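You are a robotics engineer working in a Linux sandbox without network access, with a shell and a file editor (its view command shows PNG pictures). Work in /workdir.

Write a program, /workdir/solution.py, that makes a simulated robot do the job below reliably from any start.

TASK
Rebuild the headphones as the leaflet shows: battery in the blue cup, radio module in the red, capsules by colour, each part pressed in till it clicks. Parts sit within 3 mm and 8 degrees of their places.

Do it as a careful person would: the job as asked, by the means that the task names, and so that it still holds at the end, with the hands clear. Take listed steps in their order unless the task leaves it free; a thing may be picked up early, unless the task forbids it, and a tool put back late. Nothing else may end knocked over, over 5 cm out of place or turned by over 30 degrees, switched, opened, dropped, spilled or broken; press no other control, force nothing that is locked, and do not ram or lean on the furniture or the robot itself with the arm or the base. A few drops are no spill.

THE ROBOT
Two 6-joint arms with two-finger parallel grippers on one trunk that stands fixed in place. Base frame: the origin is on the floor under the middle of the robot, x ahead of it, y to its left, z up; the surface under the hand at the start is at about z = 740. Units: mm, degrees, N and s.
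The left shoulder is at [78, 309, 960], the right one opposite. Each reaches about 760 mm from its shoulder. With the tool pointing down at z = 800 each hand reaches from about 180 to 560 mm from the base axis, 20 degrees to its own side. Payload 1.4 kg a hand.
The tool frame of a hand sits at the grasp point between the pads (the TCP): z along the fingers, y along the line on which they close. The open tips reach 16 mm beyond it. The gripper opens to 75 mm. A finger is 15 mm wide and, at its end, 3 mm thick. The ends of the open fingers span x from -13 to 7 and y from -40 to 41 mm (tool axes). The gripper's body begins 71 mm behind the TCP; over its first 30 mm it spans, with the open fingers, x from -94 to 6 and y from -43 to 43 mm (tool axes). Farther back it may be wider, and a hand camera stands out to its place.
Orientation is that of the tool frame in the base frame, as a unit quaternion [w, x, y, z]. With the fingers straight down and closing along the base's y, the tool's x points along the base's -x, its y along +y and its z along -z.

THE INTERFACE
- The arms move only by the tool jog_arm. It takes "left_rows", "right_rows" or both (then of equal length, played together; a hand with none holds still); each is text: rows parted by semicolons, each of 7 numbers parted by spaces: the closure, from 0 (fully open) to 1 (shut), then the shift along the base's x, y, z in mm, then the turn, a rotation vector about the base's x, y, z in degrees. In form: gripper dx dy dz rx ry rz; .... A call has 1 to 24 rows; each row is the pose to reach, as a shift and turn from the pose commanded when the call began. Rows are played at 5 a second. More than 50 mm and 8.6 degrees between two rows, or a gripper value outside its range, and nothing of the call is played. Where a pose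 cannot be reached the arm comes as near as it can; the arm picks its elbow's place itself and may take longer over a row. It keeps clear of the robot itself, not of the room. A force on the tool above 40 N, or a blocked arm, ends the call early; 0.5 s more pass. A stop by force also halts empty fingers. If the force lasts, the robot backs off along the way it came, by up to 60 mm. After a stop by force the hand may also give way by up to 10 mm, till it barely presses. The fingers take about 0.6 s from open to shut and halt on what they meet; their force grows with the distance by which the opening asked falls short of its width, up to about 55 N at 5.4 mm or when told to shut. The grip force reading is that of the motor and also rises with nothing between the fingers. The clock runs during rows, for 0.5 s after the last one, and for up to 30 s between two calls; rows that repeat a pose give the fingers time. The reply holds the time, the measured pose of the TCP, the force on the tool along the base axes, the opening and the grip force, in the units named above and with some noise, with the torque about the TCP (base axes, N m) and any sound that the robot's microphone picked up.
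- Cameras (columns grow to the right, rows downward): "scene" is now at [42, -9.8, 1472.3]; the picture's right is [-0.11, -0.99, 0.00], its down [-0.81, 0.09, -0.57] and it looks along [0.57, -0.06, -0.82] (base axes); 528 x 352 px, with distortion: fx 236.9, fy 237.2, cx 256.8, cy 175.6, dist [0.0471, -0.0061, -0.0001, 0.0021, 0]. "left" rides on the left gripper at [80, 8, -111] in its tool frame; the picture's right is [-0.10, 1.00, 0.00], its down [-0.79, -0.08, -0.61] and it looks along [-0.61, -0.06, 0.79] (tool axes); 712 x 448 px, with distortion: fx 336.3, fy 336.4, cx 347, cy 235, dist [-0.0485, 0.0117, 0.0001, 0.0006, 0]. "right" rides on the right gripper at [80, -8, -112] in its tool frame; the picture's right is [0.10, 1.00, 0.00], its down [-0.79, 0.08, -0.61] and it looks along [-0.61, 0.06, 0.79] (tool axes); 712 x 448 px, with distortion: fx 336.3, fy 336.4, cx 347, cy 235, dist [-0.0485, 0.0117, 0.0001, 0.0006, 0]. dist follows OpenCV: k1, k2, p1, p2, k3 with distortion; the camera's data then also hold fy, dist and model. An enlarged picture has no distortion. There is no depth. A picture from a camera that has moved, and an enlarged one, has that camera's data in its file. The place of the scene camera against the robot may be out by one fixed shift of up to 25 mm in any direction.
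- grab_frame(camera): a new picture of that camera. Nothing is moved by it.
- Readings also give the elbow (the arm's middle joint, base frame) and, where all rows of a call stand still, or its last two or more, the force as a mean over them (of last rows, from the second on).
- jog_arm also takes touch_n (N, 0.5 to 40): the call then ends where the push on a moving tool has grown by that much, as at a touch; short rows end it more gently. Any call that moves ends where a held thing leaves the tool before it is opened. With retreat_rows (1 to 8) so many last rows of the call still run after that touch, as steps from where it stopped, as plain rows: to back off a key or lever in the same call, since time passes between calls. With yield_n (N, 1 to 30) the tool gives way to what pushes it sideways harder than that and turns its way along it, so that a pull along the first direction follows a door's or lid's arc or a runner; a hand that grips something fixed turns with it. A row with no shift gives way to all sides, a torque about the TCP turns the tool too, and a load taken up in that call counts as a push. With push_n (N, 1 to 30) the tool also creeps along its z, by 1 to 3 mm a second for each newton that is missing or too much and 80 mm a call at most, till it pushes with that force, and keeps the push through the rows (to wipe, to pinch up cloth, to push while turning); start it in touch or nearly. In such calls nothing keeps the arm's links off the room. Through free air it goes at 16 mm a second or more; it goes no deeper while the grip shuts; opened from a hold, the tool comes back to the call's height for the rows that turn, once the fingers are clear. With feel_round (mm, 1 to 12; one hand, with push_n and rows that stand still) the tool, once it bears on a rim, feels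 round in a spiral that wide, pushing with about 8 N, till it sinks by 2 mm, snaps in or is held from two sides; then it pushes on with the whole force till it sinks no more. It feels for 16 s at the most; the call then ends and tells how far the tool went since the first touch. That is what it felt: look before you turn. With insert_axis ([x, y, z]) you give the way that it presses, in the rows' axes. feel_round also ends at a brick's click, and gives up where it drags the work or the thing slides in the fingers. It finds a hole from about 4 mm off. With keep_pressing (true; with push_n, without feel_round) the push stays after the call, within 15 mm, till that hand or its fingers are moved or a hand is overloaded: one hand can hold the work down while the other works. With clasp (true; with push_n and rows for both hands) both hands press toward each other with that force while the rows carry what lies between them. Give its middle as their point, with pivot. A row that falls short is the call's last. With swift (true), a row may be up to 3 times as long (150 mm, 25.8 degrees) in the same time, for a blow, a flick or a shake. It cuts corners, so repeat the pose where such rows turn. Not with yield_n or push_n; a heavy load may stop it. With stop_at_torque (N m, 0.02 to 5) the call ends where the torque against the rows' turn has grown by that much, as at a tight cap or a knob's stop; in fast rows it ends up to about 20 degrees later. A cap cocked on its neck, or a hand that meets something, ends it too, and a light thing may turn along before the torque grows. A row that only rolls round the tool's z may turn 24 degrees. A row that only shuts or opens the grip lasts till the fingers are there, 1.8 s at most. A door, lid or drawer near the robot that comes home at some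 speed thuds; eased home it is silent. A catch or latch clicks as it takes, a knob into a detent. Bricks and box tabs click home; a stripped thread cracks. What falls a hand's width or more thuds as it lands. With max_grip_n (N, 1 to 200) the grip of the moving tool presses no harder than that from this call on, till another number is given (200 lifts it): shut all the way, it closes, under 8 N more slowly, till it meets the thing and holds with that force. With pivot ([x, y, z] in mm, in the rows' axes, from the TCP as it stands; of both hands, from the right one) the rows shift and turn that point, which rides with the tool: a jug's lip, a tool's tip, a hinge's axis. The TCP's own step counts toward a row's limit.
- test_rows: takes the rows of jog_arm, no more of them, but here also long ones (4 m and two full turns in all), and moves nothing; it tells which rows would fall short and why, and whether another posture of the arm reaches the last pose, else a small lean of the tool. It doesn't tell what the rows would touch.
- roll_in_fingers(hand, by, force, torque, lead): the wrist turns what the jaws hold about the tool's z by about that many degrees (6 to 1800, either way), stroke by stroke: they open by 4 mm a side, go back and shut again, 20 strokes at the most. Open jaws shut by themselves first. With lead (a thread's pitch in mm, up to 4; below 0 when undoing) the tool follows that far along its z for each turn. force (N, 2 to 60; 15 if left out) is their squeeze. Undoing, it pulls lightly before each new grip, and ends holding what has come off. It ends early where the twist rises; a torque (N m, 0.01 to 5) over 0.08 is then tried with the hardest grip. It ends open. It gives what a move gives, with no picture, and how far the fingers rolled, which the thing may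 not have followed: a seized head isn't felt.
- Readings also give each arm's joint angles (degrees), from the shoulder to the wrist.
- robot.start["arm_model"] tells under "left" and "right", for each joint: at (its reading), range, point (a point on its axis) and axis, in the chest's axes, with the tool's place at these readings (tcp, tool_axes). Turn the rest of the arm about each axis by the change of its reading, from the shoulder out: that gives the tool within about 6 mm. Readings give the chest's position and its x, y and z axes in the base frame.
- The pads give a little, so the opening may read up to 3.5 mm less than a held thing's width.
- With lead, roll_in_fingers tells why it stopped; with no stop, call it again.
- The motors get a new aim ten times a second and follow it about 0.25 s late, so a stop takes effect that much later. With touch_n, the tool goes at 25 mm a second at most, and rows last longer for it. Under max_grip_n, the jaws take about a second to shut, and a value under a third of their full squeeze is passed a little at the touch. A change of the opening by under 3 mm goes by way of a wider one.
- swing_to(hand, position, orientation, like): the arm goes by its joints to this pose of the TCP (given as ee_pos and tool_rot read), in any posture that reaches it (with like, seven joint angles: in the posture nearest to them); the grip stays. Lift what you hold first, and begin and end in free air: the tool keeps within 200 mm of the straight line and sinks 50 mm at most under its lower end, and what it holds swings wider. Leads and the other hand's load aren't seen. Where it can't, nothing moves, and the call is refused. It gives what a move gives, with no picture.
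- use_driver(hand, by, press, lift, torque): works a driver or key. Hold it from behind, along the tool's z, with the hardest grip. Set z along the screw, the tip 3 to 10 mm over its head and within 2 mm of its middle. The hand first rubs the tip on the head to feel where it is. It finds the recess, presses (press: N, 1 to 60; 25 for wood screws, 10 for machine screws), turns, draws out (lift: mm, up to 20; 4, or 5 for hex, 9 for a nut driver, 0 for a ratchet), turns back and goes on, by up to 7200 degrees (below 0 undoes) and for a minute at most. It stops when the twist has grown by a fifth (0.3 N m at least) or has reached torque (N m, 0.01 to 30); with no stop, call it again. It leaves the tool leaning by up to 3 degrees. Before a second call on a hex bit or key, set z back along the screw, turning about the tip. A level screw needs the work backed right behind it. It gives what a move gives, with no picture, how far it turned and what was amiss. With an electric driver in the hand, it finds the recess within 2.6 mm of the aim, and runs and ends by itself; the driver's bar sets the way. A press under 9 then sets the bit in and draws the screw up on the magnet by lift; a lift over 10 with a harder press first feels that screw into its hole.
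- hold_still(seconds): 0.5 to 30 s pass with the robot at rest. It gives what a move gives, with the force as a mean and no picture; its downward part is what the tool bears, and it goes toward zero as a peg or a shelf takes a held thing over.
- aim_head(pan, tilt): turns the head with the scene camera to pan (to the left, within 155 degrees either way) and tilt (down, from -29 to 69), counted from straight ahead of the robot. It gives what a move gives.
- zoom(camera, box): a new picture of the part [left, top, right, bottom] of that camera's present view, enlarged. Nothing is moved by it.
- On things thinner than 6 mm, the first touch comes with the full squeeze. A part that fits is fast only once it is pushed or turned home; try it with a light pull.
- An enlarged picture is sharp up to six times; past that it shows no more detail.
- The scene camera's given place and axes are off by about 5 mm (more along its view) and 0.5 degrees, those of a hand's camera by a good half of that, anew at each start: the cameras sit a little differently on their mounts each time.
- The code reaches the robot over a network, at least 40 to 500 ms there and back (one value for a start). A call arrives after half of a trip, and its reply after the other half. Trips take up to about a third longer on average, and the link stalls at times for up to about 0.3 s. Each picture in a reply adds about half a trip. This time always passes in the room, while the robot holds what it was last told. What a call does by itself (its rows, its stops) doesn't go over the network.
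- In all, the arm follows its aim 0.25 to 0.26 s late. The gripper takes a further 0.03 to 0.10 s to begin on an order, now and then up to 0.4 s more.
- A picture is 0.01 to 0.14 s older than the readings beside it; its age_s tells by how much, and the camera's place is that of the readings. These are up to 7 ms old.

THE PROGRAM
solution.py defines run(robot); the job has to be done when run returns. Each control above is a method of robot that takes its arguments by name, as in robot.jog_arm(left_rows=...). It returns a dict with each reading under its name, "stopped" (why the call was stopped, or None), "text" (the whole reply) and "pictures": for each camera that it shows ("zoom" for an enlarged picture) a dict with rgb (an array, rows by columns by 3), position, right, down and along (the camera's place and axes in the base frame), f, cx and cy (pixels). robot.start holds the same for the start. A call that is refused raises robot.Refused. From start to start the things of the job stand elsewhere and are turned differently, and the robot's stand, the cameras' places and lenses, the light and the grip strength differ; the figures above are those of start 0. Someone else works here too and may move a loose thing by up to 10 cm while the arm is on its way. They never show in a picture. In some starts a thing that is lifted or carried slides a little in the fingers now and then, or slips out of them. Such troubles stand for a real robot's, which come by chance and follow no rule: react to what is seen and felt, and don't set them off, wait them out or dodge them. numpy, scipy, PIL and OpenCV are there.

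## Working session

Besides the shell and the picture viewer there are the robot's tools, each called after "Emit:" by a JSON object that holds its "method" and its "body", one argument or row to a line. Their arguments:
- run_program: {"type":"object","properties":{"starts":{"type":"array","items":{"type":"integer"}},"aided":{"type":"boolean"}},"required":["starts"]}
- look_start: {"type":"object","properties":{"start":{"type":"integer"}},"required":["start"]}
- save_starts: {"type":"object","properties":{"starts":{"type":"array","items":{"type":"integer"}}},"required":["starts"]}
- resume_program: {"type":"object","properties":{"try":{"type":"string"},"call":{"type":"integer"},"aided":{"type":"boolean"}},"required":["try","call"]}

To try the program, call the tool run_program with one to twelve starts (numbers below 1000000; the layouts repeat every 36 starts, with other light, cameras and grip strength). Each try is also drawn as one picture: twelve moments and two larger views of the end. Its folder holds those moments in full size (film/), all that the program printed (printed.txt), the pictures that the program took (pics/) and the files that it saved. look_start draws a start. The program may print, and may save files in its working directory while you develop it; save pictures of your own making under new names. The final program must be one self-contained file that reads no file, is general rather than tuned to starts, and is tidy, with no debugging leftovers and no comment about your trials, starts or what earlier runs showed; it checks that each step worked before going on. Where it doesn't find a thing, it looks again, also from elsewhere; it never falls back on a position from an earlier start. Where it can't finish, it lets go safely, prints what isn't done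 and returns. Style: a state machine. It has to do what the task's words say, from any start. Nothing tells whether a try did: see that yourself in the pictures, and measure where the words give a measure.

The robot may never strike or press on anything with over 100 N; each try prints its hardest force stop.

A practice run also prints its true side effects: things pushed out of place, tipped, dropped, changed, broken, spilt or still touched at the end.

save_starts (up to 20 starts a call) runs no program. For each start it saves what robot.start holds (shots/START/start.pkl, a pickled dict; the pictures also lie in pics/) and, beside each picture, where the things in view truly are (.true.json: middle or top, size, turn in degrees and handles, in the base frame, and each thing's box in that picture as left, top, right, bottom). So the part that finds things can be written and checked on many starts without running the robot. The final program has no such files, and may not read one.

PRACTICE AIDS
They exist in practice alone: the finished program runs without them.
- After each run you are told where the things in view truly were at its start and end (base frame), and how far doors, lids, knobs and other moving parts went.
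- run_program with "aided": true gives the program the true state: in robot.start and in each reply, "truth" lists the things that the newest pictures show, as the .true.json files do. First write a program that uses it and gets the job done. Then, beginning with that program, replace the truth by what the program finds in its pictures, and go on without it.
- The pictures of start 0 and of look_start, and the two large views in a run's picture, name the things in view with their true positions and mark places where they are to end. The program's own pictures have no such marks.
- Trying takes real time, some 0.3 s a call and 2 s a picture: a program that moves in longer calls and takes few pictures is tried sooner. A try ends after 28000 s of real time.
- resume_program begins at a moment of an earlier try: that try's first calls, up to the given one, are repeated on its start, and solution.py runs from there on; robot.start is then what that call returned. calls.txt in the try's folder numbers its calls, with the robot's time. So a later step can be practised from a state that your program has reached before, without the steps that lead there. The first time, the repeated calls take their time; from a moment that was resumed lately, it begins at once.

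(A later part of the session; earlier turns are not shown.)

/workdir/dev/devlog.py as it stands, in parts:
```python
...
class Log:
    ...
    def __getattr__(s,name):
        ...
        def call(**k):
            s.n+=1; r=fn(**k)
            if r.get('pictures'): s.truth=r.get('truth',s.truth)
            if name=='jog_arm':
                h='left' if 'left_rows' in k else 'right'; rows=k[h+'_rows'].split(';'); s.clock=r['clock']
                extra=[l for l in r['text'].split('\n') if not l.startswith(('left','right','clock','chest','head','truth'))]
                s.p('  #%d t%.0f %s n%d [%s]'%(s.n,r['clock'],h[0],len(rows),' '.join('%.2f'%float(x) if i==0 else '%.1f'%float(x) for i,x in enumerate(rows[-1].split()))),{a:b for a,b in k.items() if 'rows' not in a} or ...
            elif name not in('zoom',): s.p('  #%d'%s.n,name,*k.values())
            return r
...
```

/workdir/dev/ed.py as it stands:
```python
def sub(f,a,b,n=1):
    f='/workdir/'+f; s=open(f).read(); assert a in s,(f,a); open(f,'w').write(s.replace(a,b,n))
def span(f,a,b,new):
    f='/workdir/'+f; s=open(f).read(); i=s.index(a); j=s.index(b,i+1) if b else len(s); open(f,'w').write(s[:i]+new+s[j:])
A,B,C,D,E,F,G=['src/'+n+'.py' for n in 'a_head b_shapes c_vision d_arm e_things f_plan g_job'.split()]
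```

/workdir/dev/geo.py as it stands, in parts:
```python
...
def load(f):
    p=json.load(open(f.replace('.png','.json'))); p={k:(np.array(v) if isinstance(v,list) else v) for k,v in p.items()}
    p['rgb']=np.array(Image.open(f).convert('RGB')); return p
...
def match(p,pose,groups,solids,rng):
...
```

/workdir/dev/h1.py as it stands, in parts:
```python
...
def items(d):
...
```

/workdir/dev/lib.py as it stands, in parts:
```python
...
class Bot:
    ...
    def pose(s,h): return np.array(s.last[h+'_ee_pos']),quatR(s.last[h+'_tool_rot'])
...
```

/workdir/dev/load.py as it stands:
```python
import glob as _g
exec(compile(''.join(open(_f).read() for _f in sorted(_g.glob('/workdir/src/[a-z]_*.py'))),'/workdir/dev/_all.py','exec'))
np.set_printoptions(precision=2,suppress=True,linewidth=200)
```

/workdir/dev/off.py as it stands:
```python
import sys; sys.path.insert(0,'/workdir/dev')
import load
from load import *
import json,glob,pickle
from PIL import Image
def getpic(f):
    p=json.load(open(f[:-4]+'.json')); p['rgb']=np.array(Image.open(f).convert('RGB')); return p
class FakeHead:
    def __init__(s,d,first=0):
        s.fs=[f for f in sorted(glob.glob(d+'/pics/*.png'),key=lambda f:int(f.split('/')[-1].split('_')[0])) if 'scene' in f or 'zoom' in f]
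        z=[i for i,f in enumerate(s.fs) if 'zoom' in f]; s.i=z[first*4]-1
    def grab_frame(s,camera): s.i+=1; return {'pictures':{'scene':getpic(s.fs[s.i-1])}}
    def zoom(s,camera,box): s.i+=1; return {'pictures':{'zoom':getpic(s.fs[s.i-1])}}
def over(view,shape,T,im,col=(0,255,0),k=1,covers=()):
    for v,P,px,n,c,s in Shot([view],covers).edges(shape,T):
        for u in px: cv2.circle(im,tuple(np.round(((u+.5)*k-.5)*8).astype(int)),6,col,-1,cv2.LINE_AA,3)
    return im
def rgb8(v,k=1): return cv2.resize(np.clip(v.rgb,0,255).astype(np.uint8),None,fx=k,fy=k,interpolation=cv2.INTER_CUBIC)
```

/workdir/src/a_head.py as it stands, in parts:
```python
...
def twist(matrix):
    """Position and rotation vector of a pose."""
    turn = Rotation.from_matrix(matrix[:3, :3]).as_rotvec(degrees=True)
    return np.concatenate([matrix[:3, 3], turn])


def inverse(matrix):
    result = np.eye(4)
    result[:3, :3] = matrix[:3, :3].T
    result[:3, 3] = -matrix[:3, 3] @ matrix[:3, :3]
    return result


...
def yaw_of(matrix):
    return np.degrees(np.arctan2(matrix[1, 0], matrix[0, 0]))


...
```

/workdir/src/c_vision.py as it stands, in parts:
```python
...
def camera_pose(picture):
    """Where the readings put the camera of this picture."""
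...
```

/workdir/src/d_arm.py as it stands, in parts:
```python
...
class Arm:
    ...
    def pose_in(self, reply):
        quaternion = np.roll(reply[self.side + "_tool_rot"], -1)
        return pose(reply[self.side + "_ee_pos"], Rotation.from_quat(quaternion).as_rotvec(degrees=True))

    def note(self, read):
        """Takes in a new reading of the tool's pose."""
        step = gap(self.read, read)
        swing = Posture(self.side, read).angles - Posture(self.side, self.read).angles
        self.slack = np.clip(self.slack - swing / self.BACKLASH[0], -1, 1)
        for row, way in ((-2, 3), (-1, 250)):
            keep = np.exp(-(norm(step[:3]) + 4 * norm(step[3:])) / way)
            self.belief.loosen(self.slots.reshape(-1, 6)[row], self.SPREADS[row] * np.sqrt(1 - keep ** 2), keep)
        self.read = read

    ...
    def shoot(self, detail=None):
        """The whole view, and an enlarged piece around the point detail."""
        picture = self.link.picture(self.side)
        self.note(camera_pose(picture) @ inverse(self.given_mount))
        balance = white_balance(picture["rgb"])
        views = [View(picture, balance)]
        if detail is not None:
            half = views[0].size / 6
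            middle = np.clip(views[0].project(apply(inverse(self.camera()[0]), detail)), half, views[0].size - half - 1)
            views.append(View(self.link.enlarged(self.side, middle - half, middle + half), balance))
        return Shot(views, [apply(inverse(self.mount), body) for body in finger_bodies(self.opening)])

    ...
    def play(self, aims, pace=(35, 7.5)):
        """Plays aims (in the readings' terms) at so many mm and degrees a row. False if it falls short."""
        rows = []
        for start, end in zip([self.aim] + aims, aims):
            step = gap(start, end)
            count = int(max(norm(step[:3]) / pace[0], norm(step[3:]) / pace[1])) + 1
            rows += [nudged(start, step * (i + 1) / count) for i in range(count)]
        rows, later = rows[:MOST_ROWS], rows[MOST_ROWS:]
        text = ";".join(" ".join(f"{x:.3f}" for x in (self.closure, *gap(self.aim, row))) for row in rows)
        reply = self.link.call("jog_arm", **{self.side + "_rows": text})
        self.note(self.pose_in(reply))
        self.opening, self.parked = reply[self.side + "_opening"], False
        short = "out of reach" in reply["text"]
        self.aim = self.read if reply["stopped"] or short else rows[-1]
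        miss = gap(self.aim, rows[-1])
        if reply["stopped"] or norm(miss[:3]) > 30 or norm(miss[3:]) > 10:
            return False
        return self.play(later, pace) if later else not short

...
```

Emit:
{"method": "run_program", "body": {
  "starts": [4,8,13],
  "aided": true
}}

```text
start 4: the program ran to its end; ended at 507 s after 444 calls; force stops 0; side effects: wj battery is still touched; picture: runs/021_start4/film.png
truly, at the start (base frame, mm): bare headphone frame middle [469.0, 25.0, 753.0], turned -83.0 degrees; headphone battery middle [269.0, -15.0, 746.0], turned -148.0 degrees; radio module middle [388.0, -141.0, 746.0], turned -146.0 degrees; baffle ring middle [356.0, 214.0, 748.0], turned -146.0 degrees; blue speaker capsule middle [228.0, 81.0, 748.0], turned -163.0 degrees; ear pad middle [524.0, 221.0, 753.0], turned 67.0 degrees; baffle ring middle [399.0, -237.0, 748.0], turned 11.0 degrees; red speaker capsule middle [271.0, -200.0, 748.0], turned -12.0 degrees; ear pad middle [525.0, -186.0, 753.0], turned -16.0 degrees; headband cushion middle [279.0, -117.0, 753.0], turned 22.0 degrees; wheelhouse roof middle [395.0, -372.0, 751.0], turned -70.0 degrees; wheelhouse middle [380.0, -445.0, 755.0], turned -105.0 degrees; deckhouse middle [525.0, -415.0, 755.0], turned -28.0 degrees; model buoy middle [600.0, -490.0, 759.0], turned -90.0 degrees
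truly, at the end (base frame, mm): bare headphone frame middle [410.0, 159.0, 768.0], turned -71.0 degrees; headphone battery middle [336.0, 201.0, 774.0], turned 108.0 degrees; radio module middle [388.0, -141.0, 746.0], turned -146.0 degrees; baffle ring middle [352.0, 252.0, 748.0], turned -161.0 degrees; blue speaker capsule middle [228.0, 81.0, 748.0], turned -163.0 degrees; ear pad middle [539.0, 243.0, 753.0], turned 64.0 degrees; baffle ring middle [399.0, -237.0, 748.0], turned 11.0 degrees; red speaker capsule middle [271.0, -200.0, 748.0], turned -12.0 degrees; ear pad middle [525.0, -186.0, 753.0], turned -16.0 degrees; headband cushion middle [279.0, -117.0, 753.0], turned 22.0 degrees; wheelhouse middle [380.0, -445.0, 755.0], turned -105.0 degrees; blue tape gun middle [414.0, 449.0, 769.0], turned 10.0 degrees; wheelhouse roof middle [395.0, -372.0, 751.0], turned -70.0 degrees; model sea base middle [422.0, -670.0, 756.0], turned -90.0 degrees; deckhouse middle [525.0, -415.0, 755.0], turned -28.0 degrees; model buoy middle [600.0, -490.0, 759.0], turned -90.0 degrees
truly, parts that move: brown carton back wall turns from 90 (shut) to 0 (open) degrees: 178 at the start, 178 to 178 on the way, 178 at the end; brown carton left bottom flap turns from 90 (shut) to 0 (open) degrees: 0 at the start, 0 to 0 on the way, 0 at the end; brown carton right bottom flap turns from 90 (shut) to 0 (open) degrees: -0 at the start, -0 to -0 on the way, -0 at the end; brown carton back bottom flap turns from 90 (shut) to 0 (open) degrees: 0 at the start, 0 to 0 on the way, 0 at the end; brown carton right wall turns from 90 (shut) to 0 (open) degrees: 2 at the start, 2 to 2 on the way, 2 at the end; brown carton back top flap turns from 90 (shut) to 0 (open) degrees: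 0 at the start, 0 to 0 on the way, 0 at the end

start 8: the program ran to its end; ended at 432 s after 396 calls; force stops 1, the hardest at 40 N; side effects: wj battery is still touched; picture: runs/021_start8/film.png
truly, at the start (base frame, mm): bare headphone frame middle [583.0, -11.0, 753.0], turned -89.0 degrees; headphone battery middle [451.0, 191.0, 746.0], turned 51.0 degrees; radio module middle [422.0, -136.0, 746.0], turned -24.0 degrees; baffle ring middle [551.0, 262.0, 748.0], turned -136.0 degrees; blue speaker capsule middle [441.0, 280.0, 748.0], turned 89.0 degrees; ear pad middle [679.0, 167.0, 753.0], turned 85.0 degrees; baffle ring middle [521.0, -206.0, 748.0], turned -71.0 degrees; red speaker capsule middle [424.0, -216.0, 748.0], turned -1.0 degrees; ear pad middle [718.0, -209.0, 753.0], turned -89.0 degrees; headband cushion middle [411.0, -41.0, 753.0], turned -13.0 degrees; wheelhouse roof middle [545.0, -372.0, 751.0], turned -70.0 degrees
truly, at the end (base frame, mm): bare headphone frame middle [603.0, -24.0, 779.0], turned -101.0 degrees; headphone battery middle [560.0, 48.0, 773.0], turned -100.0 degrees; radio module middle [422.0, -136.0, 746.0], turned -24.0 degrees; ear pad middle [679.0, 167.0, 753.0], turned 85.0 degrees; baffle ring middle [521.0, -206.0, 748.0], turned -71.0 degrees; red speaker capsule middle [424.0, -216.0, 748.0], turned -1.0 degrees; ear pad middle [718.0, -209.0, 753.0], turned -89.0 degrees; headband cushion middle [411.0, -41.0, 753.0], turned -13.0 degrees; headphone leaflet middle [850.0, 84.0, 873.0], turned -89.0 degrees; wheelhouse middle [530.0, -445.0, 755.0], turned -105.0 degrees; wheelhouse roof middle [545.0, -372.0, 751.0], turned -70.0 degrees; model sea base middle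 [572.0, -670.0, 756.0], turned -90.0 degrees; blue tape gun middle [564.0, 449.0, 769.0], turned 10.0 degrees
truly, parts that move: brown carton right bottom flap turns from 90 (shut) to 0 (open) degrees: -0 at the start, -0 to -0 on the way, -0 at the end; brown carton back bottom flap turns from 90 (shut) to 0 (open) degrees: 0 at the start, 0 to 0 on the way, 0 at the end; brown carton right wall turns from 90 (shut) to 0 (open) degrees: 2 at the start, 2 to 2 on the way, 2 at the end; brown carton back wall turns from 90 (shut) to 0 (open) degrees: 178 at the start, 178 to 178 on the way, 178 at the end; brown carton front bottom flap turns from 90 (shut) to 0 (open) degrees: 0 at the start, 0 to 0 on the way, 0 at the end

start 13: the program ran to its end; ended at 143 s after 95 calls; force stops 0; side effects: wj battery is still touched; picture: runs/021_start13/film.png
truly, at the start (base frame, mm): bare headphone frame middle [620.0, -2.0, 753.0], turned -89.0 degrees; headphone battery middle [474.0, 103.0, 746.0], turned -174.0 degrees; radio module middle [384.0, -174.0, 746.0], turned 18.0 degrees; baffle ring middle [483.0, 252.0, 748.0], turned 130.0 degrees; blue speaker capsule middle [394.0, 68.0, 748.0], turned 127.0 degrees; ear pad middle [680.0, 210.0, 753.0], turned -107.0 degrees; baffle ring middle [509.0, -203.0, 748.0], turned -72.0 degrees; red speaker capsule middle [398.0, -238.0, 748.0], turned -113.0 degrees; ear pad middle [664.0, -188.0, 753.0], turned 108.0 degrees; headband cushion middle [456.0, 5.0, 753.0], turned 86.0 degrees; wheelhouse roof middle [545.0, -372.0, 751.0], turned -70.0 degrees; wheelhouse middle [530.0, -445.0, 755.0], turned -105.0 degrees
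truly, at the end (base frame, mm): bare headphone frame middle [634.0, -6.0, 809.0], turned -86.0 degrees; headphone battery middle [585.0, 52.0, 773.0], turned -87.0 degrees; radio module middle [384.0, -174.0, 746.0], turned 18.0 degrees; baffle ring middle [483.0, 252.0, 748.0], turned 130.0 degrees; blue speaker capsule middle [393.0, 69.0, 755.0], turned 125.0 degrees; ear pad middle [680.0, 210.0, 753.0], turned -107.0 degrees; baffle ring middle [509.0, -203.0, 748.0], turned -72.0 degrees; red speaker capsule middle [398.0, -238.0, 748.0], turned -113.0 degrees; ear pad middle [664.0, -188.0, 753.0], turned 108.0 degrees; headband cushion middle [456.0, 5.0, 753.0], turned 86.0 degrees; headphone leaflet middle [892.0, 11.0, 873.0], turned -101.0 degrees; wheelhouse middle [530.0, -445.0, 755.0], turned -105.0 degrees; wheelhouse roof middle [545.0, -372.0, 751.0], turned -70.0 degrees; blue tape gun middle [564.0, 449.0, 769.0], turned 10.0 degrees; model sea base middle [572.0, -670.0, 756.0], turned -90.0 degrees
truly, parts that move: brown carton back bottom flap turns from 90 (shut) to 0 (open) degrees: 0 at the start, 0 to 0 on the way, 0 at the end; brown carton right wall turns from 90 (shut) to 0 (open) degrees: 2 at the start, 2 to 2 on the way, 2 at the end; brown carton back wall turns from 90 (shut) to 0 (open) degrees: 178 at the start, 178 to 178 on the way, 178 at the end; brown carton left bottom flap turns from 90 (shut) to 0 (open) degrees: 0 at the start, 0 to 0 on the way, 0 at the end
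Traceback (most recent call last):
  File "/workdir/dev/devjob.py", line 37, in main
    name=state.__name__; state=state()
                               ~~~~~^^
  File "/workdir/dev/x1.py", line 22, in insert
    L.p('NOTE',int(ok),'above',a[:3].round(1),'end',b[:5].round(1),'yaw %.1f'%wrapped(b[5],180),'pred',(pred[:3]*([-1,-1,1] if abs(b[5])>90 else 1)).round(1))
                               ~^^^^
TypeError: 'NoneType' object is not subscriptable
```

```bash
cd /workdir; for d in runs/021_*; do echo $d; grep -E "NOTE|STATE approach|Error" $d/log.txt | sed -E 's/ +/ /g'; done
```

```text
runs/021_start13
STATE approach real 205 left battery 34 pitch 26 blue 
NOTE 1 above [ 0.9 -1.2 4. ] end [ 0. -1.7 1.6 0.3 8.8] yaw -0.8 pred [ 0.9 -0.2 1.1]
NOTE 0 above [-0. -1.6 1.6] end [-0.1 -2.6 2.6 0. 17.1] yaw -1.2 pred [4.7 7.2 0.5]
 L.p('NOTE',int(ok),'above',a[:3].round(1),'end',b[:5].round(1),'yaw %.1f'%wrapped(b[5],180),'pred',(pred[:3]*([-1,-1,1] if abs(b[5])>90 else 1)).round(1))
TypeError: 'NoneType' object is not subscriptable
runs/021_start4
STATE approach real 215 left battery 22 pitch 0 blue 
NOTE 0 above [-0.8 -0.4 5.5] end [-1.5 -1.2 3.7 0.4 -0.1] yaw -0.0 pred [ 0.4 -0.3 3.1]
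NOTE 0 above [-1.8 1.3 5.3] end [-1.8 1.6 4. 0.4 -0.4] yaw 0.1 pred [-0.6 2.4 3.7]
NOTE 1 above [-1.6 -2.1 6.3] end [ 0.5 0. -0.2 0.8 -0.9] yaw -0.5 pred [ 1. -0.4 -0.5]
NOTE 0 above [ 0.4 0. -0.2] end [ 0.5 -0. -0.3 0.5 0. ] yaw -0.5 pred [ 3.2 2.3 -13.7]
NOTE 0 above [ 0.5 -0. -0.3] end [ 0.5 -0. -0.3 0.5 -0.3] yaw -0.5 pred [ 2.3 2.9 -11.6]
NOTE 0 above [ 0.4 -0. -0.3] end [ 0.5 -0. -0.2 0.5 -0.5] yaw -0.5 pred [ 1.4 1.3 -11.9]
NOTE 0 above [ 0.5 -0. -0.2] end [ 0.5 -0. -0.2 0.5 -0.5] yaw -0.5 pred [ 1.6 1.2 -13. ]
NOTE 0 above [ 0.4 -0. -0.2] end [ 0.4 -0. -0.2 0.5 -0.5] yaw -0.5 pred [ -1. 2.6 -14.5]
NOTE 0 above [ 0.4 -0. -0.2] end [ 0.5 -0.1 -0.3 0.1 -0.2] yaw -0.5 pred [ 3.9 2.5 -14. ]
NOTE 0 above [ 0.4 -0.1 -0.3] end [ 0.4 -0.1 -0.3 0.2 -0.1] yaw -0.6 pred [ 2.6 2.4 -15.1]
NOTE 0 above [ 0.4 -0.1 -0.3] end [ 0.4 -0.1 -0.2 0.3 -0.4] yaw -0.6 pred [ 0.4 0.2 -14.9]
NOTE 0 above [ 0.4 -0.1 -0.2] end [ 0.5 -0.1 -0.2 0.3 -0.3] yaw -0.6 pred [ 3.6 1.4 -15.3]
NOTE 0 above [ 0.4 -0.1 -0.2] end [ 0.4 -0.1 -0.2 0.3 -0.3] yaw -0.6 pred [ 0.9 2.2 -3.2]
NOTE 0 above [ 0.4 -0.1 -0.2] end [ 0.4 -0.1 -0.2 0.3 -0.3] yaw -0.6 pred [ -0.5 2.4 -15.5]
NOTE 0 above [ 0.4 -0.1 -0.2] end [ 0.4 -0.1 -0.2 0.3 -0.2] yaw -0.6 pred [ -0.9 0.3 -14.7]
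NOTE 0 above [ 0.4 -0.1 -0.2] end [ 0.4 -0.1 -0.2 0.3 -0.2] yaw -0.6 pred [ 4.6 2.5 -15.2]
runs/021_start8
STATE approach real 209 left battery 22 pitch 19 blue 
NOTE 0 above [3.4 0.1 5.6] end [ 4.1 1.3 3.9 -0.1 -0.4] yaw -0.1 pred [ 3.8 -1.2 3.3]
NOTE 0 above [0.4 3.2 4.4] end [ 2.2 6.5 4.2 1.1 -0.3] yaw 0.2 pred [1.5 3.7 3.3]
NOTE 0 above [2.4 2.1 6. ] end [ 2.7 2.6 4.2 1. -0.4] yaw 0.1 pred [ 2.2 -0. 3.7]
NOTE 0 above [2.1 2.2 4.5] end [ 2.6 3.2 4.1 0.2 -0.1] yaw 0.0 pred [2. 0.6 3.7]
NOTE 0 above [1.8 2.7 4.8] end [3.4 4.9 4.1 0.4 0. ] yaw 0.1 pred [2.3 2.6 3.7]
NOTE 0 above [1.2 2.2 4.3] end [ 1.7 2.8 4. 0.6 -0. ] yaw 0.3 pred [0.6 0.1 3.5]
NOTE 0 above [2. 2.4 4.5] end [ 2. 3.6 4. 0.8 -0.4] yaw 0.2 pred [1.3 0.8 3.3]
NOTE 0 above [-1.1 3.1 5.9] end [ 0.2 5.5 4.1 0.7 -0. ] yaw 0.1 pred [-0.7 3.1 3.4]
NOTE 0 above [1.3 1.9 5.4] end [ 1.9 3.2 4. 0.9 -0.3] yaw 0.1 pred [0.9 0.5 3.1]
NOTE 0 above [1.7 3. 5.8] end [2.5 3.9 4.2 0.2 0. ] yaw -0.1 pred [1.8 1.4 3.7]
NOTE 1 above [-1.2 0.8 4. ] end [ 0.4 -0.2 0.1 0.3 0. ] yaw 1.0 pred [-1.2 -0.8 0.3]
NOTE 0 above [ 0.5 -0.2 0.2] end [ 0.7 -0.3 0.2 0.1 -0.5] yaw 1.0 pred [ 2.5 0.1 -6. ]
NOTE 0 above [ 0.7 -0.3 0.2] end [ 0.7 -0.2 0.2 0.2 -0.4] yaw 0.9 pred [ 1.9 2.8 -8.9]
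NOTE 0 above [ 0.7 -0.3 0.2] end [ 0.7 -0.3 0.2 0.2 -0.4] yaw 1.0 pred [ 1.1 0.8 -9.7]
NOTE 0 above [ 0.7 -0.3 0.2] end [ 0.7 -0.3 0.2 0.2 -0.4] yaw 1.0 pred [ 1.4 -1.3 -8.1]
NOTE 0 above [ 0.8 -0.3 0.3] end [ 0.7 -0.3 0.2 0.2 -0.3] yaw 1.0 pred [ 2.8 1.6 -9.8]
```

```bash
cd /workdir; cat > dev/tr.sh <<'E'
#!/bin/bash
# compact trace: tr.sh dir from-call to-call
awk -v a=$2 -v b=$3 '/^  #/{n=substr($1,2)+0} n>=a&&n<=b' /workdir/runs/$1/log.txt | sed -E 's/ t[0-9]+ / /; s/F \[[^]]*\] o//; s/ +/ /g; s/real [0-9]+//' | awk '/^ rest/{printf " |%s",$0; next}{printf "\n%s",$0}' | cut -c1-${4:-170}; echo
E
chmod +x dev/tr.sh; grep -n "STATE insert" -A1 runs/021_start8/log.txt | head -3; dev/tr.sh 021_start8 36 72
```

```text
75:STATE insert real 322
76-  #44 grab_frame left

 #36 l n4 [1.00 -2.5 0.5 18.4 0.1 0.2 0.4] [443.7, 181.7, 776.3] 20.6 
 #37 grab_frame left
 held True share 1.00 n 36 change [-0.6 -0.2 -0. 0. 0.4 -0.4] vs nominal [-1.3 -0.2 -0.7 0. 0.4 -0.4]
STATE carry 
 #38 l n24 [1.00 78.9 -138.2 24.3 9.5 -0.9 -139.6] [526.2, 44.9, 807.8] 20.6 
 #39 l n4 [1.00 0.0 -0.0 0.0 0.0 0.0 -0.0] [525.8, 44.6, 807.4] 20.6 
STATE align 
 #40 grab_frame left
 held True share 1.00 n 36 change [-0.1 0.1 -0. 0. -0. 0. ] vs nominal [-1.3 -0.2 -0.8 0. 0.4 -0.3]
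 confirm frame True share 0.82 n 243 chi 2 [ 0.4 0.5 0.1 -0.2 -0.1 0.3] at [523. -19. 740.] -89.7
 #41 l n7 [1.00 -2.2 -1.9 -26.7 -0.1 0.9 -0.1] [523.4, 43.6, 780.9] 20.6 
 #42 l n1 [1.00 2.0 -1.5 0.0 -0.1 -0.2 0.0] [525.0, 41.9, 780.6] 20.6 
STATE align 
 #43 grab_frame left
 held True share 1.00 n 36 change [-0. 0. -0. -0. -0. 0.] vs nominal [-1.4 -0.1 -0.8 0. 0.4 -0.3]
 confirm frame True share 0.76 n 219 chi 3 [ 0.3 0.2 0.4 -0. -0.1 0.2] at [523.1 -19.1 740. ] -89.7
STATE insert 
 #44 grab_frame left
 held True share 1.00 n 36 change [-0. 0. 0. -0. -0. 0.] vs nominal [-1.4 -0.1 -0.8 0. 0.4 -0.2]
 confirm frame True share 0.75 n 215 chi 2 [ 0. -0. -0.4 -0.1 -0. 0.1] at [523. -19.1 740. ] -89.6
 #45 l n1 [1.00 -2.6 -0.4 0.0 -0.1 0.1 0.3] [523.2, 41.4, 777.8] 20.6 
 #46 l n1 [1.00 1.2 -0.7 0.0 0.1 -0.1 0.2] [523.7, 41.7, 779.8] 20.6 
 #47 l n1 [1.00 0.9 -0.8 0.0 0.0 -0.1 -0.2] [525.1, 39.3, 781.0] 20.6 
 #48 l n1 [1.00 -0.1 0.8 0.0 0.1 0.1 -0.1] [525.8, 41.2, 780.0] 20.6 
 #49 l n1 [1.00 0.1 0.6 -2.0 0.0 0.0 0.0] [523.9, 39.4, 778.3] 20.6 
 #50 l n1 [1.00 0.6 0.6 -2.0 0.0 0.0 0.0] [524.4, 39.5, 777.3] 20.6 
 #51 l n1 [1.00 0.3 0.5 -2.0 0.0 0.0 0.0] [524.5, 40.4, 775.5] 20.6 
 #52 grab_frame left
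 held True share 1.00 n 36 change [-0. 0. -0. 0. -0. 0.] vs nominal [-1.4 -0.1 -0.8 0. 0.4 -0.2]
 confirm frame True share 0.77 n 219 chi 1 [-0.9 0.5 -0.4 -0. -0. 0.1] at [523.4 -18.3 740. ] -89.5
 #53 l n1 [1.00 0.6 0.6 -2.0 0.0 0.0 0.0] [525.0, 40.6, 774.2] 20.6 
 #54 l n1 [1.00 0.6 1.2 -2.0 0.0 0.0 0.0] [526.2, 41.3, 774.4] 20.6 
 #55 l n1 [1.00 0.2 1.2 -2.0 0.0 0.0 0.0] [525.7, 41.1, 773.6] 20.6 
 #56 l n1 [1.00 0.4 1.3 -2.0 0.0 0.0 0.0] [526.8, 41.7, 773.6] 20.6 
 #57 l n1 [1.00 0.0 0.0 -2.0 0.0 0.0 0.0] [527.0, 41.6, 773.8] 20.6 
 #58 l n1 [1.00 0.0 0.0 -2.0 0.0 0.0 0.0] [527.0, 41.4, 773.4] 20.6 
 #59 l n1 [1.00 0.0 0.0 -2.0 0.0 0.0 0.0] [526.9, 41.4, 773.2] 20.6 
 #60 l n1 [1.00 0.0 0.0 -2.0 0.0 0.0 0.0] [527.0, 41.1, 772.9] 20.6 
 #61 l n1 [1.00 0.0 0.0 -2.0 0.0 0.0 0.0] [527.1, 41.1, 772.7] 20.6 
 #62 grab_frame left
 held True share 1.00 n 36 change [ 0. -0. -0. 0. -0. -0.] vs nominal [-1.4 -0.1 -0.8 0. 0.4 -0.2]
 confirm frame True share 0.76 n 215 chi 16 [ 0.3 -0.2 -1.5 -0. 0. -0.3] at [523.4 -18.7 740. ] -89.7
NOTE 0 above [3.4 0.1 5.6] end [ 4.1 1.3 3.9 -0.1 -0.4] yaw -0.1 pred [ 3.8 -1.2 3.3]
 #63 l n3 [1.00 1.6 -5.5 15.3 -0.1 0.2 -0.1] [529.1, 39.2, 773.8] 20.6 
 #64 l n3 [1.00 -1.4 3.5 9.4 0.4 -0.1 0.0] [525.9, 41.3, 775.0] 20.6 
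 #65 grab_frame left
 held True share 1.00 n 36 change [ 0. -0. -0. 0. -0. -0.] vs nominal [-1.4 -0.1 -0.8 0. 0.3 -0.3]
 confirm frame True share 0.79 n 220 chi 9 [ 0.4 -0. 1.1 0.1 -0. 0.1] at [523.2 -19. 740. ] -89.7
 #66 l n2 [1.00 0.6 3.3 4.5 0.1 -0.9 0.2] [525.6, 45.6, 779.3] 20.6 
 #67 l n1 [1.00 2.5 -0.7 0.0 -0.1 -0.2 0.2] [526.6, 44.5, 779.4] 20.6 
 #68 l n1 [1.00 1.7 -0.3 0.0 -0.0 0.0 0.1] [529.2, 44.9, 782.3] 20.6 
 #69 l n1 [1.00 0.0 -0.2 -2.5 0.1 0.3 0.1] [530.7, 43.4, 784.3] 20.6 
 #70 l n1 [1.00 -1.1 0.4 -2.0 0.0 0.0 0.0] [530.6, 43.4, 781.2] 20.6 
 #71 l n1 [1.00 -1.0 0.3 -2.0 0.0 0.0 0.0] [528.9, 43.2, 777.8] 20.6 
 #72 l n1 [1.00 -0.3 0.0 -2.0 0.0 0.0 0.0] [528.8, 43.2, 777.1] 20.6 
```

```bash
cd /workdir; ls runs/021_start8/pics | tr '\n' ' ' | cut -c1-600; echo; cat runs/021_start8/pics/000_left.json; echo; sed -n '55,66p' runs/021_start8/calls.txt | cut -c1-250; python3 - <<'E'
import pickle
s=pickle.load(open('shots/8/start.pkl','rb')); print({k:v for k,v in s.items() if k.startswith('left')})
E
```

```text
000_left.json 000_left.png 000_right.json 000_right.png 000_scene.json 000_scene.png 006_scene.json 006_scene.png 007_zoom.json 007_zoom.png 008_zoom.json 008_zoom.png 009_zoom.json 009_zoom.png 010_zoom.json 010_zoom.png 014_left.json 014_left.png 017_left.json 017_left.png 021_left.json 021_left.png 028_right.json 028_right.png 031_right.json 031_right.png 035_right.json 035_right.png 042_left.json 042_left.png 044_left.json 044_left.png 049_left.json 049_left.png 053_left.json 053_left.png 056_left.json 056_left.png 058_left.json 058_left.png 067_left.json 067_left.png 078_left.json 078_lef

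{"position": [228.2, 139.7, 1093.9], "right": [0.0968, 0.9953, 0.0015], "down": [0.7828, -0.077, 0.6174], "along": [0.6146, -0.0585, -0.7866], "f": 336.3, "cx": 347.0, "cy": 235.0, "fy": 336.4, "dist": [-0.0485, 0.0117, 0.0001, 0.0006, 0], "model": "radial", "age_s": 0.037}
55 110.0 s jog_arm
56 111.0 s jog_arm
57 111.9 s jog_arm
58 112.8 s jog_arm
59 113.7 s jog_arm
60 114.6 s jog_arm
61 115.5 s jog_arm
62 115.7 s grab_frame
63 117.3 s jog_arm
64 118.6 s jog_arm
65 118.8 s grab_frame
66 120.2 s jog_arm
{'left_ee_pos': [308.0, 133.7, 982.4], 'left_tool_rot': [0.002, 0.0, 1.0, 0.0], 'left_wrist_force': [-0.5, 0.3, -0.8], 'left_ft_torque': [0.0, 0.02, 0.0], 'left_opening': 75.1, 'left_grip_force': 0.1, 'left_joint angles': [29.7, 13.7, 0.0, 88.5, 77.4, 90.1, 29.8], 'left_elbow': [132.8, 257.7, 1215.0]}
```

```bash
cd /workdir/dev; cat > y1.py <<'E'
from off import *
import re,sys
d='../runs/'+sys.argv[1]; s=pickle.load(open('../shots/%s/start.pkl'%d.split('start')[1],'rb'))
side='left'
R=pose(s[side+'_ee_pos'],Rotation.from_quat(np.roll(s[side+'_tool_rot'],-1)).as_rotvec(degrees=True))
M=inverse(R)@camera_pose(json.load(open(d+'/pics/000_left.json'))); print(twist(M))
fs=sorted(glob.glob(d+'/pics/*_left.json'))[1:]; L=open(d+'/log.txt').read().split('\n'); last=None; i=0
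for l in L:
    m=re.match(r'  #(\d+) t\d+ l .*?\]  \[(.*?)\]',l)
    if m: last=np.array(eval(m[2]))
    if 'grab_frame left' in l and i<18:
        T=camera_pose(json.load(open(fs[i])))@inverse(M); i+=1; print(l.split()[0],last,(T[:3,3]-last).round(1),'yaw %.0f'%yaw_of(T),(T[:3,:3].T@(T[:3,3]-last)).round(1))
E
python3 y1.py 021_start8; python3 y1.py 021_start4
```

```text
[  79.35    6.   -111.82  -28.62  -31.44   91.71]
#11 [508.   30.3 847.3] [ 1.1 -0.2 -0.7] yaw 149 [-0.6  0.4  1. ]
#13 [477.4 -49.3 845.8] [-0.2 -0.2 -0.6] yaw -166 [ 0.5 -0.1  0.5]
#16 [547.9  58.8 848.6] [ 2.2 -0.4 -1.5] yaw 102 [-0.1  1.9  1.9]
#31 [450.8 177.1 812.7] [-0.8 -1.7 -0.1] yaw -127 [ 1.8 -0.4 -0.5]
#33 [448.1 178.8 788.4] [-1.1 -1.4 -0.5] yaw -128 [ 1.8  0.  -0.2]
#37 [443.7 181.7 776.3] [-1.1 -1.2 -0.6] yaw -129 [ 1.7  0.1 -0.1]
#40 [525.8  44.6 807.4] [ 2.8 -1.  -0.9] yaw 89 [-0.6  2.7  1.4]
#43 [525.   41.9 780.6] [ 2.8 -1.1 -0.4] yaw 89 [-0.9  2.7  1. ]
#44 [525.   41.9 780.6] [ 2.8 -0.9 -0.8] yaw 89 [-0.5  2.7  1.3]
#52 [524.5  40.4 775.5] [ 2.6 -1.2 -0.6] yaw 90 [-0.9  2.5  1.2]
#62 [527.1  41.1 772.7] [ 2.6 -0.6 -0.8] yaw 90 [-0.3  2.5  1.1]
#65 [525.9  41.3 775. ] [ 2.8 -0.8 -0.8] yaw 90 [-0.5  2.7  1.2]
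#74 [528.4  44.2 774.6] [ 2.6 -0.9 -0.7] yaw 89 [-0.5  2.5  1.2]
#84 [531.7  42.9 773. ] [ 2.5 -1.1 -0.3] yaw 89 [-0.9  2.4  0.8]
#87 [527.1  40.9 776. ] [ 2.6 -1.  -1.4] yaw 89 [-0.4  2.5  1.9]
#96 [527.   41.8 776. ] [ 2.6 -0.8 -0.4] yaw 89 [-0.6  2.6  0.9]
#105 [527.8  42.3 773.3] [ 2.4 -1.2 -0.4] yaw 89 [-1.   2.3  1. ]
#108 [525.2  42.8 779.3] [ 3.7 -1.6  1.1] yaw 89 [-1.8  3.8 -0.2]
[  79.06    9.21 -111.9   -28.41  -31.42   91.78]
#11 [414.3  67.  860.3] [-0.5  0.7 -0.2] yaw 147 [0.9 0.3 0.1]
#13 [402.9  22.1 859. ] [ 0.3  0.1 -0.3] yaw -167 [-0.3 -0.   0.3]
#15 [442.2  83.4 855.9] [-0.9  2.  -0.2] yaw 104 [ 2.1 -0.4  0.2]
#29 [276.2  -6.  812. ] [ 1.  -0.3 -0.7] yaw -146 [-0.7 -0.8  0.7]
#31 [274.8  -7.2 783.9] [ 0.3 -1.2 -0.3] yaw -146 [ 0.4 -1.2  0.3]
#35 [267.7  -4.9 774.9] [ 1.1 -0.4 -0.3] yaw -146 [-0.7 -0.9  0.2]
#38 [402.   89.7 799.8] [-0.4  2.3 -0.1] yaw 99 [2.3 0.  0.2]
#41 [406.3  91.4 776.8] [-0.3  2.2 -0.3] yaw 99 [2.2 0.1 0.3]
#42 [406.3  91.4 776.8] [-0.3  2.3 -0.2] yaw 99 [2.4 0.1 0.2]
#49 [405.3  89.9 771.3] [-0.7  2.3  0. ] yaw 99 [ 2.4 -0.3  0. ]
#57 [404.3  90.3 768.9] [-0.6  2.2  0.2] yaw 99 [ 2.2 -0.2 -0.2]
#60 [403.7  94.4 775. ] [-0.4  2.2 -0.2] yaw 99 [ 2.2 -0.   0.2]
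#69 [407.1  91.8 770.8] [-0.2  2.6  0. ] yaw 100 [2.6 0.2 0. ]
#76 [407.2  91.9 769.2] [-0.3  1.9  0.1] yaw 99 [ 1.9  0.  -0.1]
#79 [405.   94.2 775.5] [-0.4  1.8  0.2] yaw 99 [ 1.9 -0.1 -0.2]
#88 [404.3  91.6 771.9] [-0.6  2.2 -0. ] yaw 99 [ 2.3 -0.2  0.1]
#95 [404.8  90.5 764.8] [-0.5  2.2  0.3] yaw 99 [ 2.3 -0.2 -0.2]
#98 [399.4  96.6 772.2] [-0.5  2.3  0.5] yaw 99 [ 2.4 -0.1 -0.3]
```

```bash
cd /workdir; cat > solution.py <<'E'
def run(robot):
    r=robot.jog_arm(left_rows="0 0 0 -20 0 0 8;0 0 0 -30 0 0 16"); print(r['text'][:900]); print(list(r))
    r=robot.grab_frame(camera='left'); print(list(r)); print(r['text'][:500])
    r=robot.hold_still(seconds=0.5); print({k:v for k,v in r.items() if k.startswith('left')})
E
```

```text
(no output)
```

Emit:
{"method": "run_program", "body": {
  "starts": [8],
  "aided": true
}}

```text
start 8: the program ran to its end; ended at 3 s after 3 calls; force stops 0; side effects: none; picture: runs/022_start8/film.png
truly, at the start (base frame, mm): bare headphone frame middle [583.0, -11.0, 753.0], turned -89.0 degrees; headphone battery middle [451.0, 191.0, 746.0], turned 51.0 degrees; radio module middle [422.0, -136.0, 746.0], turned -24.0 degrees; baffle ring middle [551.0, 262.0, 748.0], turned -136.0 degrees; blue speaker capsule middle [441.0, 280.0, 748.0], turned 89.0 degrees; ear pad middle [679.0, 167.0, 753.0], turned 85.0 degrees; baffle ring middle [521.0, -206.0, 748.0], turned -71.0 degrees; red speaker capsule middle [424.0, -216.0, 748.0], turned -1.0 degrees; ear pad middle [718.0, -209.0, 753.0], turned -89.0 degrees; headband cushion middle [411.0, -41.0, 753.0], turned -13.0 degrees; wheelhouse roof middle [545.0, -372.0, 751.0], turned -70.0 degrees
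truly, at the end (base frame, mm): bare headphone frame middle [583.0, -11.0, 753.0], turned -89.0 degrees; headphone battery middle [451.0, 191.0, 746.0], turned 51.0 degrees; radio module middle [422.0, -136.0, 746.0], turned -24.0 degrees; baffle ring middle [551.0, 262.0, 748.0], turned -136.0 degrees; blue speaker capsule middle [441.0, 280.0, 748.0], turned 89.0 degrees; ear pad middle [679.0, 167.0, 753.0], turned 85.0 degrees; baffle ring middle [521.0, -206.0, 748.0], turned -71.0 degrees; red speaker capsule middle [424.0, -216.0, 748.0], turned -1.0 degrees; ear pad middle [718.0, -209.0, 753.0], turned -89.0 degrees; headband cushion middle [411.0, -41.0, 753.0], turned -13.0 degrees; wheelhouse roof middle [545.0, -372.0, 751.0], turned -70.0 degrees
clock: 1.1
left_ee_pos: [308.7, 132.5, 951.9]
left_tool_rot: [0.003, -0.137, 0.991, 0.002]
left_wrist_force: [4.3, -2.2, 2.3]
left_ft_torque: [-0.01, 0.05, -0.05]
left_opening: 75.1
left_grip_force: 0.2
left_joint angles: [28.3, 12.8, 0.0, 96.7, 70.4, 90.4, 44.2]
left_elbow: [127.2, 261.7, 1215.3]
right_ee_pos: [302.5, -143.1, 1011.7]
right_tool_rot: [0.003, -0.002, 1.0, 0.006]
right_wrist_force: [-0.7, 0.2, 0.0]
right_ft_torque: [-0.01, -0.03, -0.03]
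right_opening: 74.8
right_grip_force: 0.0
right_joint angles: [28.5, 11.7, 0.0, 84.3, 83.3, 89.6, 28.4]
right_elbow: [127.2, -266.7, 1217.3]
left joints allow a turn about the tool's z of: [170.0, -70.0]
chest position: [0.1, -0.2, 960.1]
chest axes: [[1.0, 0.0, 0.0], [0.0, 1.0, 0.0], [0.0, 0.0, 1.0]]
head pan, tilt: [-2.3, 55.3]
['stopped', 'text', 'clock', 'left_ee_pos', 'left_tool_rot', 'left_wrist_force', 'left_ft_torque', 'left_opening', 'left_grip_force', 'left_joint angles', 'left_elbow', 'right_ee_pos', 'right_tool_rot', 'right_wrist_force', 'right_ft_torque', 'right_opening', 'right_grip_force', 'right_joint angles', 'right_elbow', "left joints allow a turn about the tool's z of", 'chest position', 'chest axes', 'head pan, tilt', 'truth', 'pictures']
['stopped', 'text', 'taken', 'truth', 'pictures']
taken
{'left_ee_pos': [308.4, 132.6, 951.8], 'left_tool_rot': [0.001, -0.137, 0.991, 0.002], 'left_wrist_force': [0.9, -1.4, 0.6], 'left_mean force': [1.27, -1.3, 0.56], 'left_ft_torque': [-0.04, 0.02, -0.04], 'left_opening': 75.1, 'left_grip_force': 0.1, 'left_joint angles': [28.3, 12.8, 0.0, 96.7, 70.5, 90.3, 44.1], 'left_elbow': [127.2, 261.7, 1215.3]}
```

```bash
cd /workdir/dev; python3 - <<'E'
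from ed import *
sub(D,'''        picture = self.link.picture(self.side)
        self.note(camera_pose(picture) @ inverse(self.given_mount))
''','''        self.note(self.link.call("hold_still", seconds=0.5))
        picture = self.link.picture(self.side)
''')
sub(D,'''    def note(self, read):
        """Takes in a new reading of the tool's pose."""
''','''    def note(self, reply):
        """Takes in the readings of a reply."""
        read, self.opening = self.pose_in(reply), reply[self.side + "_opening"]
''')
sub(D,'''        self.note(self.pose_in(reply))
        self.opening, self.parked = reply[self.side + "_opening"], False
''','''        self.note(reply)
        self.parked = False
''')
sub('dev/devlog.py',"elif name not in('zoom',)","elif name not in('zoom','hold_still')")
E
cd ..; dev/tr.sh 020_start2 212 252 200 | grep -v "^ confirm.*True.*chi [0-9] "; dev/tr.sh 020_start18 92 112 200
```

```text
 #212 r n1 [1.00 0.0 0.0 -2.1 0.0 0.0 0.0] [390.0, -208.4, 804.5] 20.1 ['heard: snap'] | rest [-1. 0.1 1.3 0.1 0.4 -0.5] lag [1.1 0.4 6.7]
 #213 r n3 [0.49 0.0 0.0 0.0 0.0 0.0 0.0] [389.9, -208.3, 804.6] 38.2 
 #214 r n6 [0.49 1.2 0.5 52.0 -0.1 -0.6 0.0] [388.7, -208.0, 849.8] 38.2 
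STATE inspect 
 #215 grab_frame right
 CLICKED True off [ 1. -0.4 -0.9 0.2 -0.5 0. ]
 TRUTH bare headphone frame [470.0, -118.0, 753.0] -88.0 0 [740.0, 766.0] [-0. 56. 13.]
 TRUTH ear pad [412.0, -57.0, 788.0] -96.0 0 [775.0, 801.0] [-63. 0.2 48. ]
 TRUTH ear pad [417.0, -183.0, 788.0] 176.0 0 [775.0, 801.0] [63.1 0.8 48. ]
STATE plan 
STATE find_slot 
 #216 r n24 [0.49 -141.8 -304.3 93.2 1.5 -0.6 2.6] [250.0, -512.2, 946.0] 38.2 
 #217 r n2 [0.49 0.0 0.0 0.0 0.0 0.0 0.0] [250.0, -512.2, 946.0] 38.2 
 #218 l n24 [0.00 80.8 -400.6 -85.0 -8.4 -4.8 -141.8] [326.4, 110.5, 862.9] 75.1 
 #219 l n5 [0.00 -11.5 -18.7 -6.2 -0.2 0.2 -6.5] [313.8, 91.7, 858.8] 75.1 
 #220 grab_frame left
STATE plan 
STATE approach  right cushion 22.8 pitch 26 
 #222 l n24 [0.00 -38.8 395.8 83.0 8.7 2.6 135.5] [277.3, 486.4, 939.9] 75.1 
 #223 l n6 [0.00 -29.6 23.9 2.7 -0.0 0.7 12.9] [246.4, 510.7, 943.2] 75.1 
 #224 r n24 [0.46 50.1 533.5 -88.3 10.5 -30.4 118.3] [299.6, 21.0, 858.6] 41.2 
 #225 r n4 [0.46 0.0 -0.0 -48.4 -0.0 0.0 -0.0] [298.9, 21.2, 812.7] 41.2 
 #226 grab_frame right
 #227 r n4 [0.46 -0.3 0.5 -26.0 -0.2 0.3 0.0] [299.0, 22.1, 786.5] 41.2 
 #228 grab_frame right
STATE grasp 
 #229 r n6 [0.46 0.0 -0.1 -22.7 0.5 -0.1 0.1] [299.6, 22.3, 763.3] 41.2 
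 #230 r n3 [1.00 0.0 0.0 0.0 0.0 0.0 0.0] [299.1, 22.4, 762.6] 22.3 
STATE lift 
 #231 r n4 [1.00 0.7 0.7 18.7 -0.1 0.1 0.1] [297.6, 20.4, 775.4] 22.3 
 #232 grab_frame right
 held True share 0.93 n 39 change [-0.4 0.2 -0. 0.1 0.4 0.1] vs nominal [ 0.1 0.2 -1.4 0.1 0.4 0.1]
STATE carry 
 #233 r n20 [1.00 257.6 -144.3 58.3 1.5 0.6 15.9] [556.7, -124.3, 839.6] 22.3 
STATE align 
 #234 grab_frame right
 held True share 0.90 n 38 change [-0. -0. -0. -0. 0.1 -0.1] vs nominal [ 0. 0.1 -1.4 0. 0.4 0.1]
 confirm frame False share 0.08 n 19 chi -1 [ 2.4 -2.3 0.3 0.1 0.1 -0.2] at [ 420.2 -121.9 740. ] -88.1
 search frame False at [ 420.2 -121.9 740. ] -88.1 cpu 2.7
STATE put_back 
STATE carry 
 #235 r n19 [1.00 -256.6 145.8 -34.8 -0.5 -0.7 -16.0] [301.5, 21.7, 801.3] 22.3 
STATE set_down 
 #236 r n6 [1.00 -2.7 0.8 -30.6 -0.1 0.1 -0.3] [302.2, 27.4, 783.0] 22.3 
 #237 r n6 [1.00 -3.3 -4.8 -22.5 -1.4 0.6 0.1] [303.2, 30.3, 781.6] 22.3 
 #238 r n5 [1.00 -3.1 -5.5 -14.9 -1.2 0.5 0.1] [310.0, 40.5, 780.2] 22.2 
 #239 r n6 [1.00 -7.7 -12.5 -14.0 -2.7 1.2 0.0] [310.5, 41.6, 778.9] 22.2 
 #240 r n6 [1.00 -7.9 -13.2 -13.2 -3.2 1.5 0.1] [310.3, 41.4, 774.6] 22.2 
 #241 r n8 [1.00 0.0 0.0 56.5 0.0 0.0 0.0] [299.4, 24.9, 784.5] 22.2 
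 #242 r n3 [0.46 0.0 0.0 0.0 0.0 0.0 0.0] [284.6, 3.2, 775.0] 41.3 
 #243 r n7 [0.46 8.2 16.3 57.6 3.9 -1.4 -0.3] [283.8, 2.5, 820.9] 41.3 
STATE review 
 #244 grab_frame right
 confirm cushion False share 0.24 n 15 chi -1 [ 5.7 16.1 -0.1 0. -0. -2.6] at [317.8 50.7 740. ] -104.4
 search cushion True at [314.4 2.3 740. ] -116.1 cpu 0.5
STATE plan 
STATE hunt 
 #245 r n24 [0.46 -36.2 -514.8 122.6 -11.0 25.0 -118.4] [249.3, -508.8, 943.9] 41.3 
 #246 r n4 [0.46 0.0 0.0 0.0 0.0 0.0 -0.0] [249.0, -508.9, 943.8] 41.3 
 #247 grab_frame scene
 confirm frame False share 0.00 n 2 chi -1 [-0.1 0. 0. -0. -0. -0. ] at [ 420.2 -121.9 740. ] -88.1
 search frame True at [304.2 -76.8 740. ] -22.8 cpu 3.2
STATE plan 
STATE find_slot 
 #252 l n24 [0.00 72.7 -442.7 -83.6 -8.2 -4.4 -139.7] [316.2, 69.6, 862.1] 75.1 


 #92 l n3 [1.00 0.0 0.0 0.0 0.0 0.0 0.0] [488.4, 248.4, 764.9] 26.0 
STATE lift 
 #93 l n3 [1.00 -2.3 -1.2 15.8 -0.0 0.4 0.2] [483.9, 248.4, 776.2] 26.0 
 #94 grab_frame left
 held True share 1.00 n 98 change [-2.3 1. -1.9 0.6 -0.6 -1. ] vs nominal [-3.4 1. -1.5 0.6 -0.6 -1. ]
STATE carry 
 #95 l n18 [1.00 -31.4 -200.2 23.5 1.4 2.8 22.3] [455.1, 47.8, 805.2] 25.8 
STATE align 
 #96 grab_frame left
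 held True share 0.97 n 95 change [-0.1 -0.1 -0.1 0. 0.2 -0. ] vs nominal [-3.4 0.9 -1.6 0.6 -0.5 -1. ]
 confirm frame True share 0.84 n 224 chi 4 [ 2.7 -1.8 0.2 -0.5 -0.1 -0.3] at [529.9 -2.8 740. ] -37.9
 #97 l n3 [1.00 2.2 -3.4 -9.1 -0.4 0.2 -0.6] [457.3, 45.3, 797.0] 25.8 
STATE align 
 #98 grab_frame left
 held True share 1.00 n 98 change [ 0.1 -0.1 -0.1 0.1 0.2 0. ] vs nominal [-3.3 0.8 -1.7 0.7 -0.3 -0.9]
 confirm frame True share 0.77 n 197 chi 2 [ 0.2 -0.5 -0.1 -0.2 -0. -0.1] at [529.9 -2.8 740. ] -37.9
STATE insert 
 #99 l n1 [1.00 -0.0 -0.7 -2.0 0.0 0.0 0.0] [457.2, 44.8, 795.2] 25.8  | rest [ 0.4 -0.2 -8. -0.4 -0.1 -0.1] lag [-0.1 1. 1.1]
 #100 l n1 [1.00 0.2 -0.1 -2.0 0.0 0.0 0.0] [457.6, 43.8, 793.3] 25.8  | rest [-0. 0.8 -6.1 -0.4 0. -0.1] lag [0. 0.2 1.2]
 #101 l n1 [1.00 -0.0 0.5 -2.0 0.0 0.0 0.0] [458.8, 44.2, 792.7] 25.8  | rest [-0.8 1. -5.5 -0.3 0.1 -0.2] lag [1.3 0.1 2.6]
 #102 l n1 [1.00 -0.5 0.6 -2.0 0.0 0.0 0.0] [457.9, 44.3, 789.8] 25.8  | rest [-0. 0.7 -2.6 -0.2 0.1 -0.2] lag [ 0.9 -0.4 1.7]
 #103 l n1 [1.00 -0.0 0.4 -2.0 0.0 0.0 0.0] [457.6, 44.8, 788.1] 25.8  | rest [ 0.4 0.4 -0.9 -0.2 0.1 -0.2] lag [ 0.6 -0.3 2. ]
 #104 l n1 [1.00 0.2 0.2 -2.0 0.0 0.0 0.0] [457.6, 44.4, 787.8] 25.8  | rest [ 0.3 0.6 -0.6 -0.2 0.1 -0.2] lag [ 0.4 -1. 3.7]
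 #105 l n1 [1.00 0.2 0.4 -2.0 0.0 0.0 0.0] [458.0, 45.1, 786.9] 25.8  | rest [ 0.1 0.3 0.3 -0.3 0.1 -0.1] lag [ 0.6 -0.6 4.8]
 #106 l n1 [1.00 0.1 0.2 -2.0 0.0 0.0 0.0] [458.4, 45.6, 786.4] 25.8  | rest [-0.1 0.1 0.8 -0.3 0.1 -0.1] lag [ 0.9 -0.3 6.3]
 #107 l n1 [1.00 0.0 0.0 -2.1 0.0 0.0 0.0] [458.9, 45.1, 786.6] 25.8  | rest [-0.7 0.4 0.6 -0.2 0.2 -0. ] lag [ 1.4 -0.8 8.6]
 #108 l n2 [1.00 0.0 0.0 -2.9 0.0 0.0 0.0] [459.3, 45.5, 786.5] 25.8  | rest [-1. 0.1 0.7 -0.2 0.3 -0.1] lag [ 1.8 -0.4 11.4]
 #109 l n2 [1.00 0.0 0.0 -3.8 0.0 0.0 0.0] [458.7, 44.9, 786.1] 25.8  | rest [-0.7 0.3 1.1 -0.2 0.3 -0. ] lag [ 1.2 -1. 14.8]
 #110 l n2 [1.00 0.0 0.0 -4.9 0.0 0.0 0.0] [458.8, 44.9, 785.9] 25.8  | rest [-0.8 0.4 1.3 -0.2 0.3 -0. ] lag [ 1.3 -1. 19.6]
 #111 l n3 [1.00 0.0 0.0 -6.5 0.0 0.0 0.0] [458.8, 44.8, 785.7] 25.8  | rest [-0.8 0.4 1.5 -0.2 0.3 -0. ] lag [ 1.3 -1.1 25.9]
 #112 l n4 [1.00 0.0 0.0 -8.6 0.0 0.0 0.0] [458.8, 44.8, 785.0] 25.7  | rest [-0.8 0.4 2.2 -0.2 0.3 0.1] lag [ 1.3 -1.1 33.8]
```

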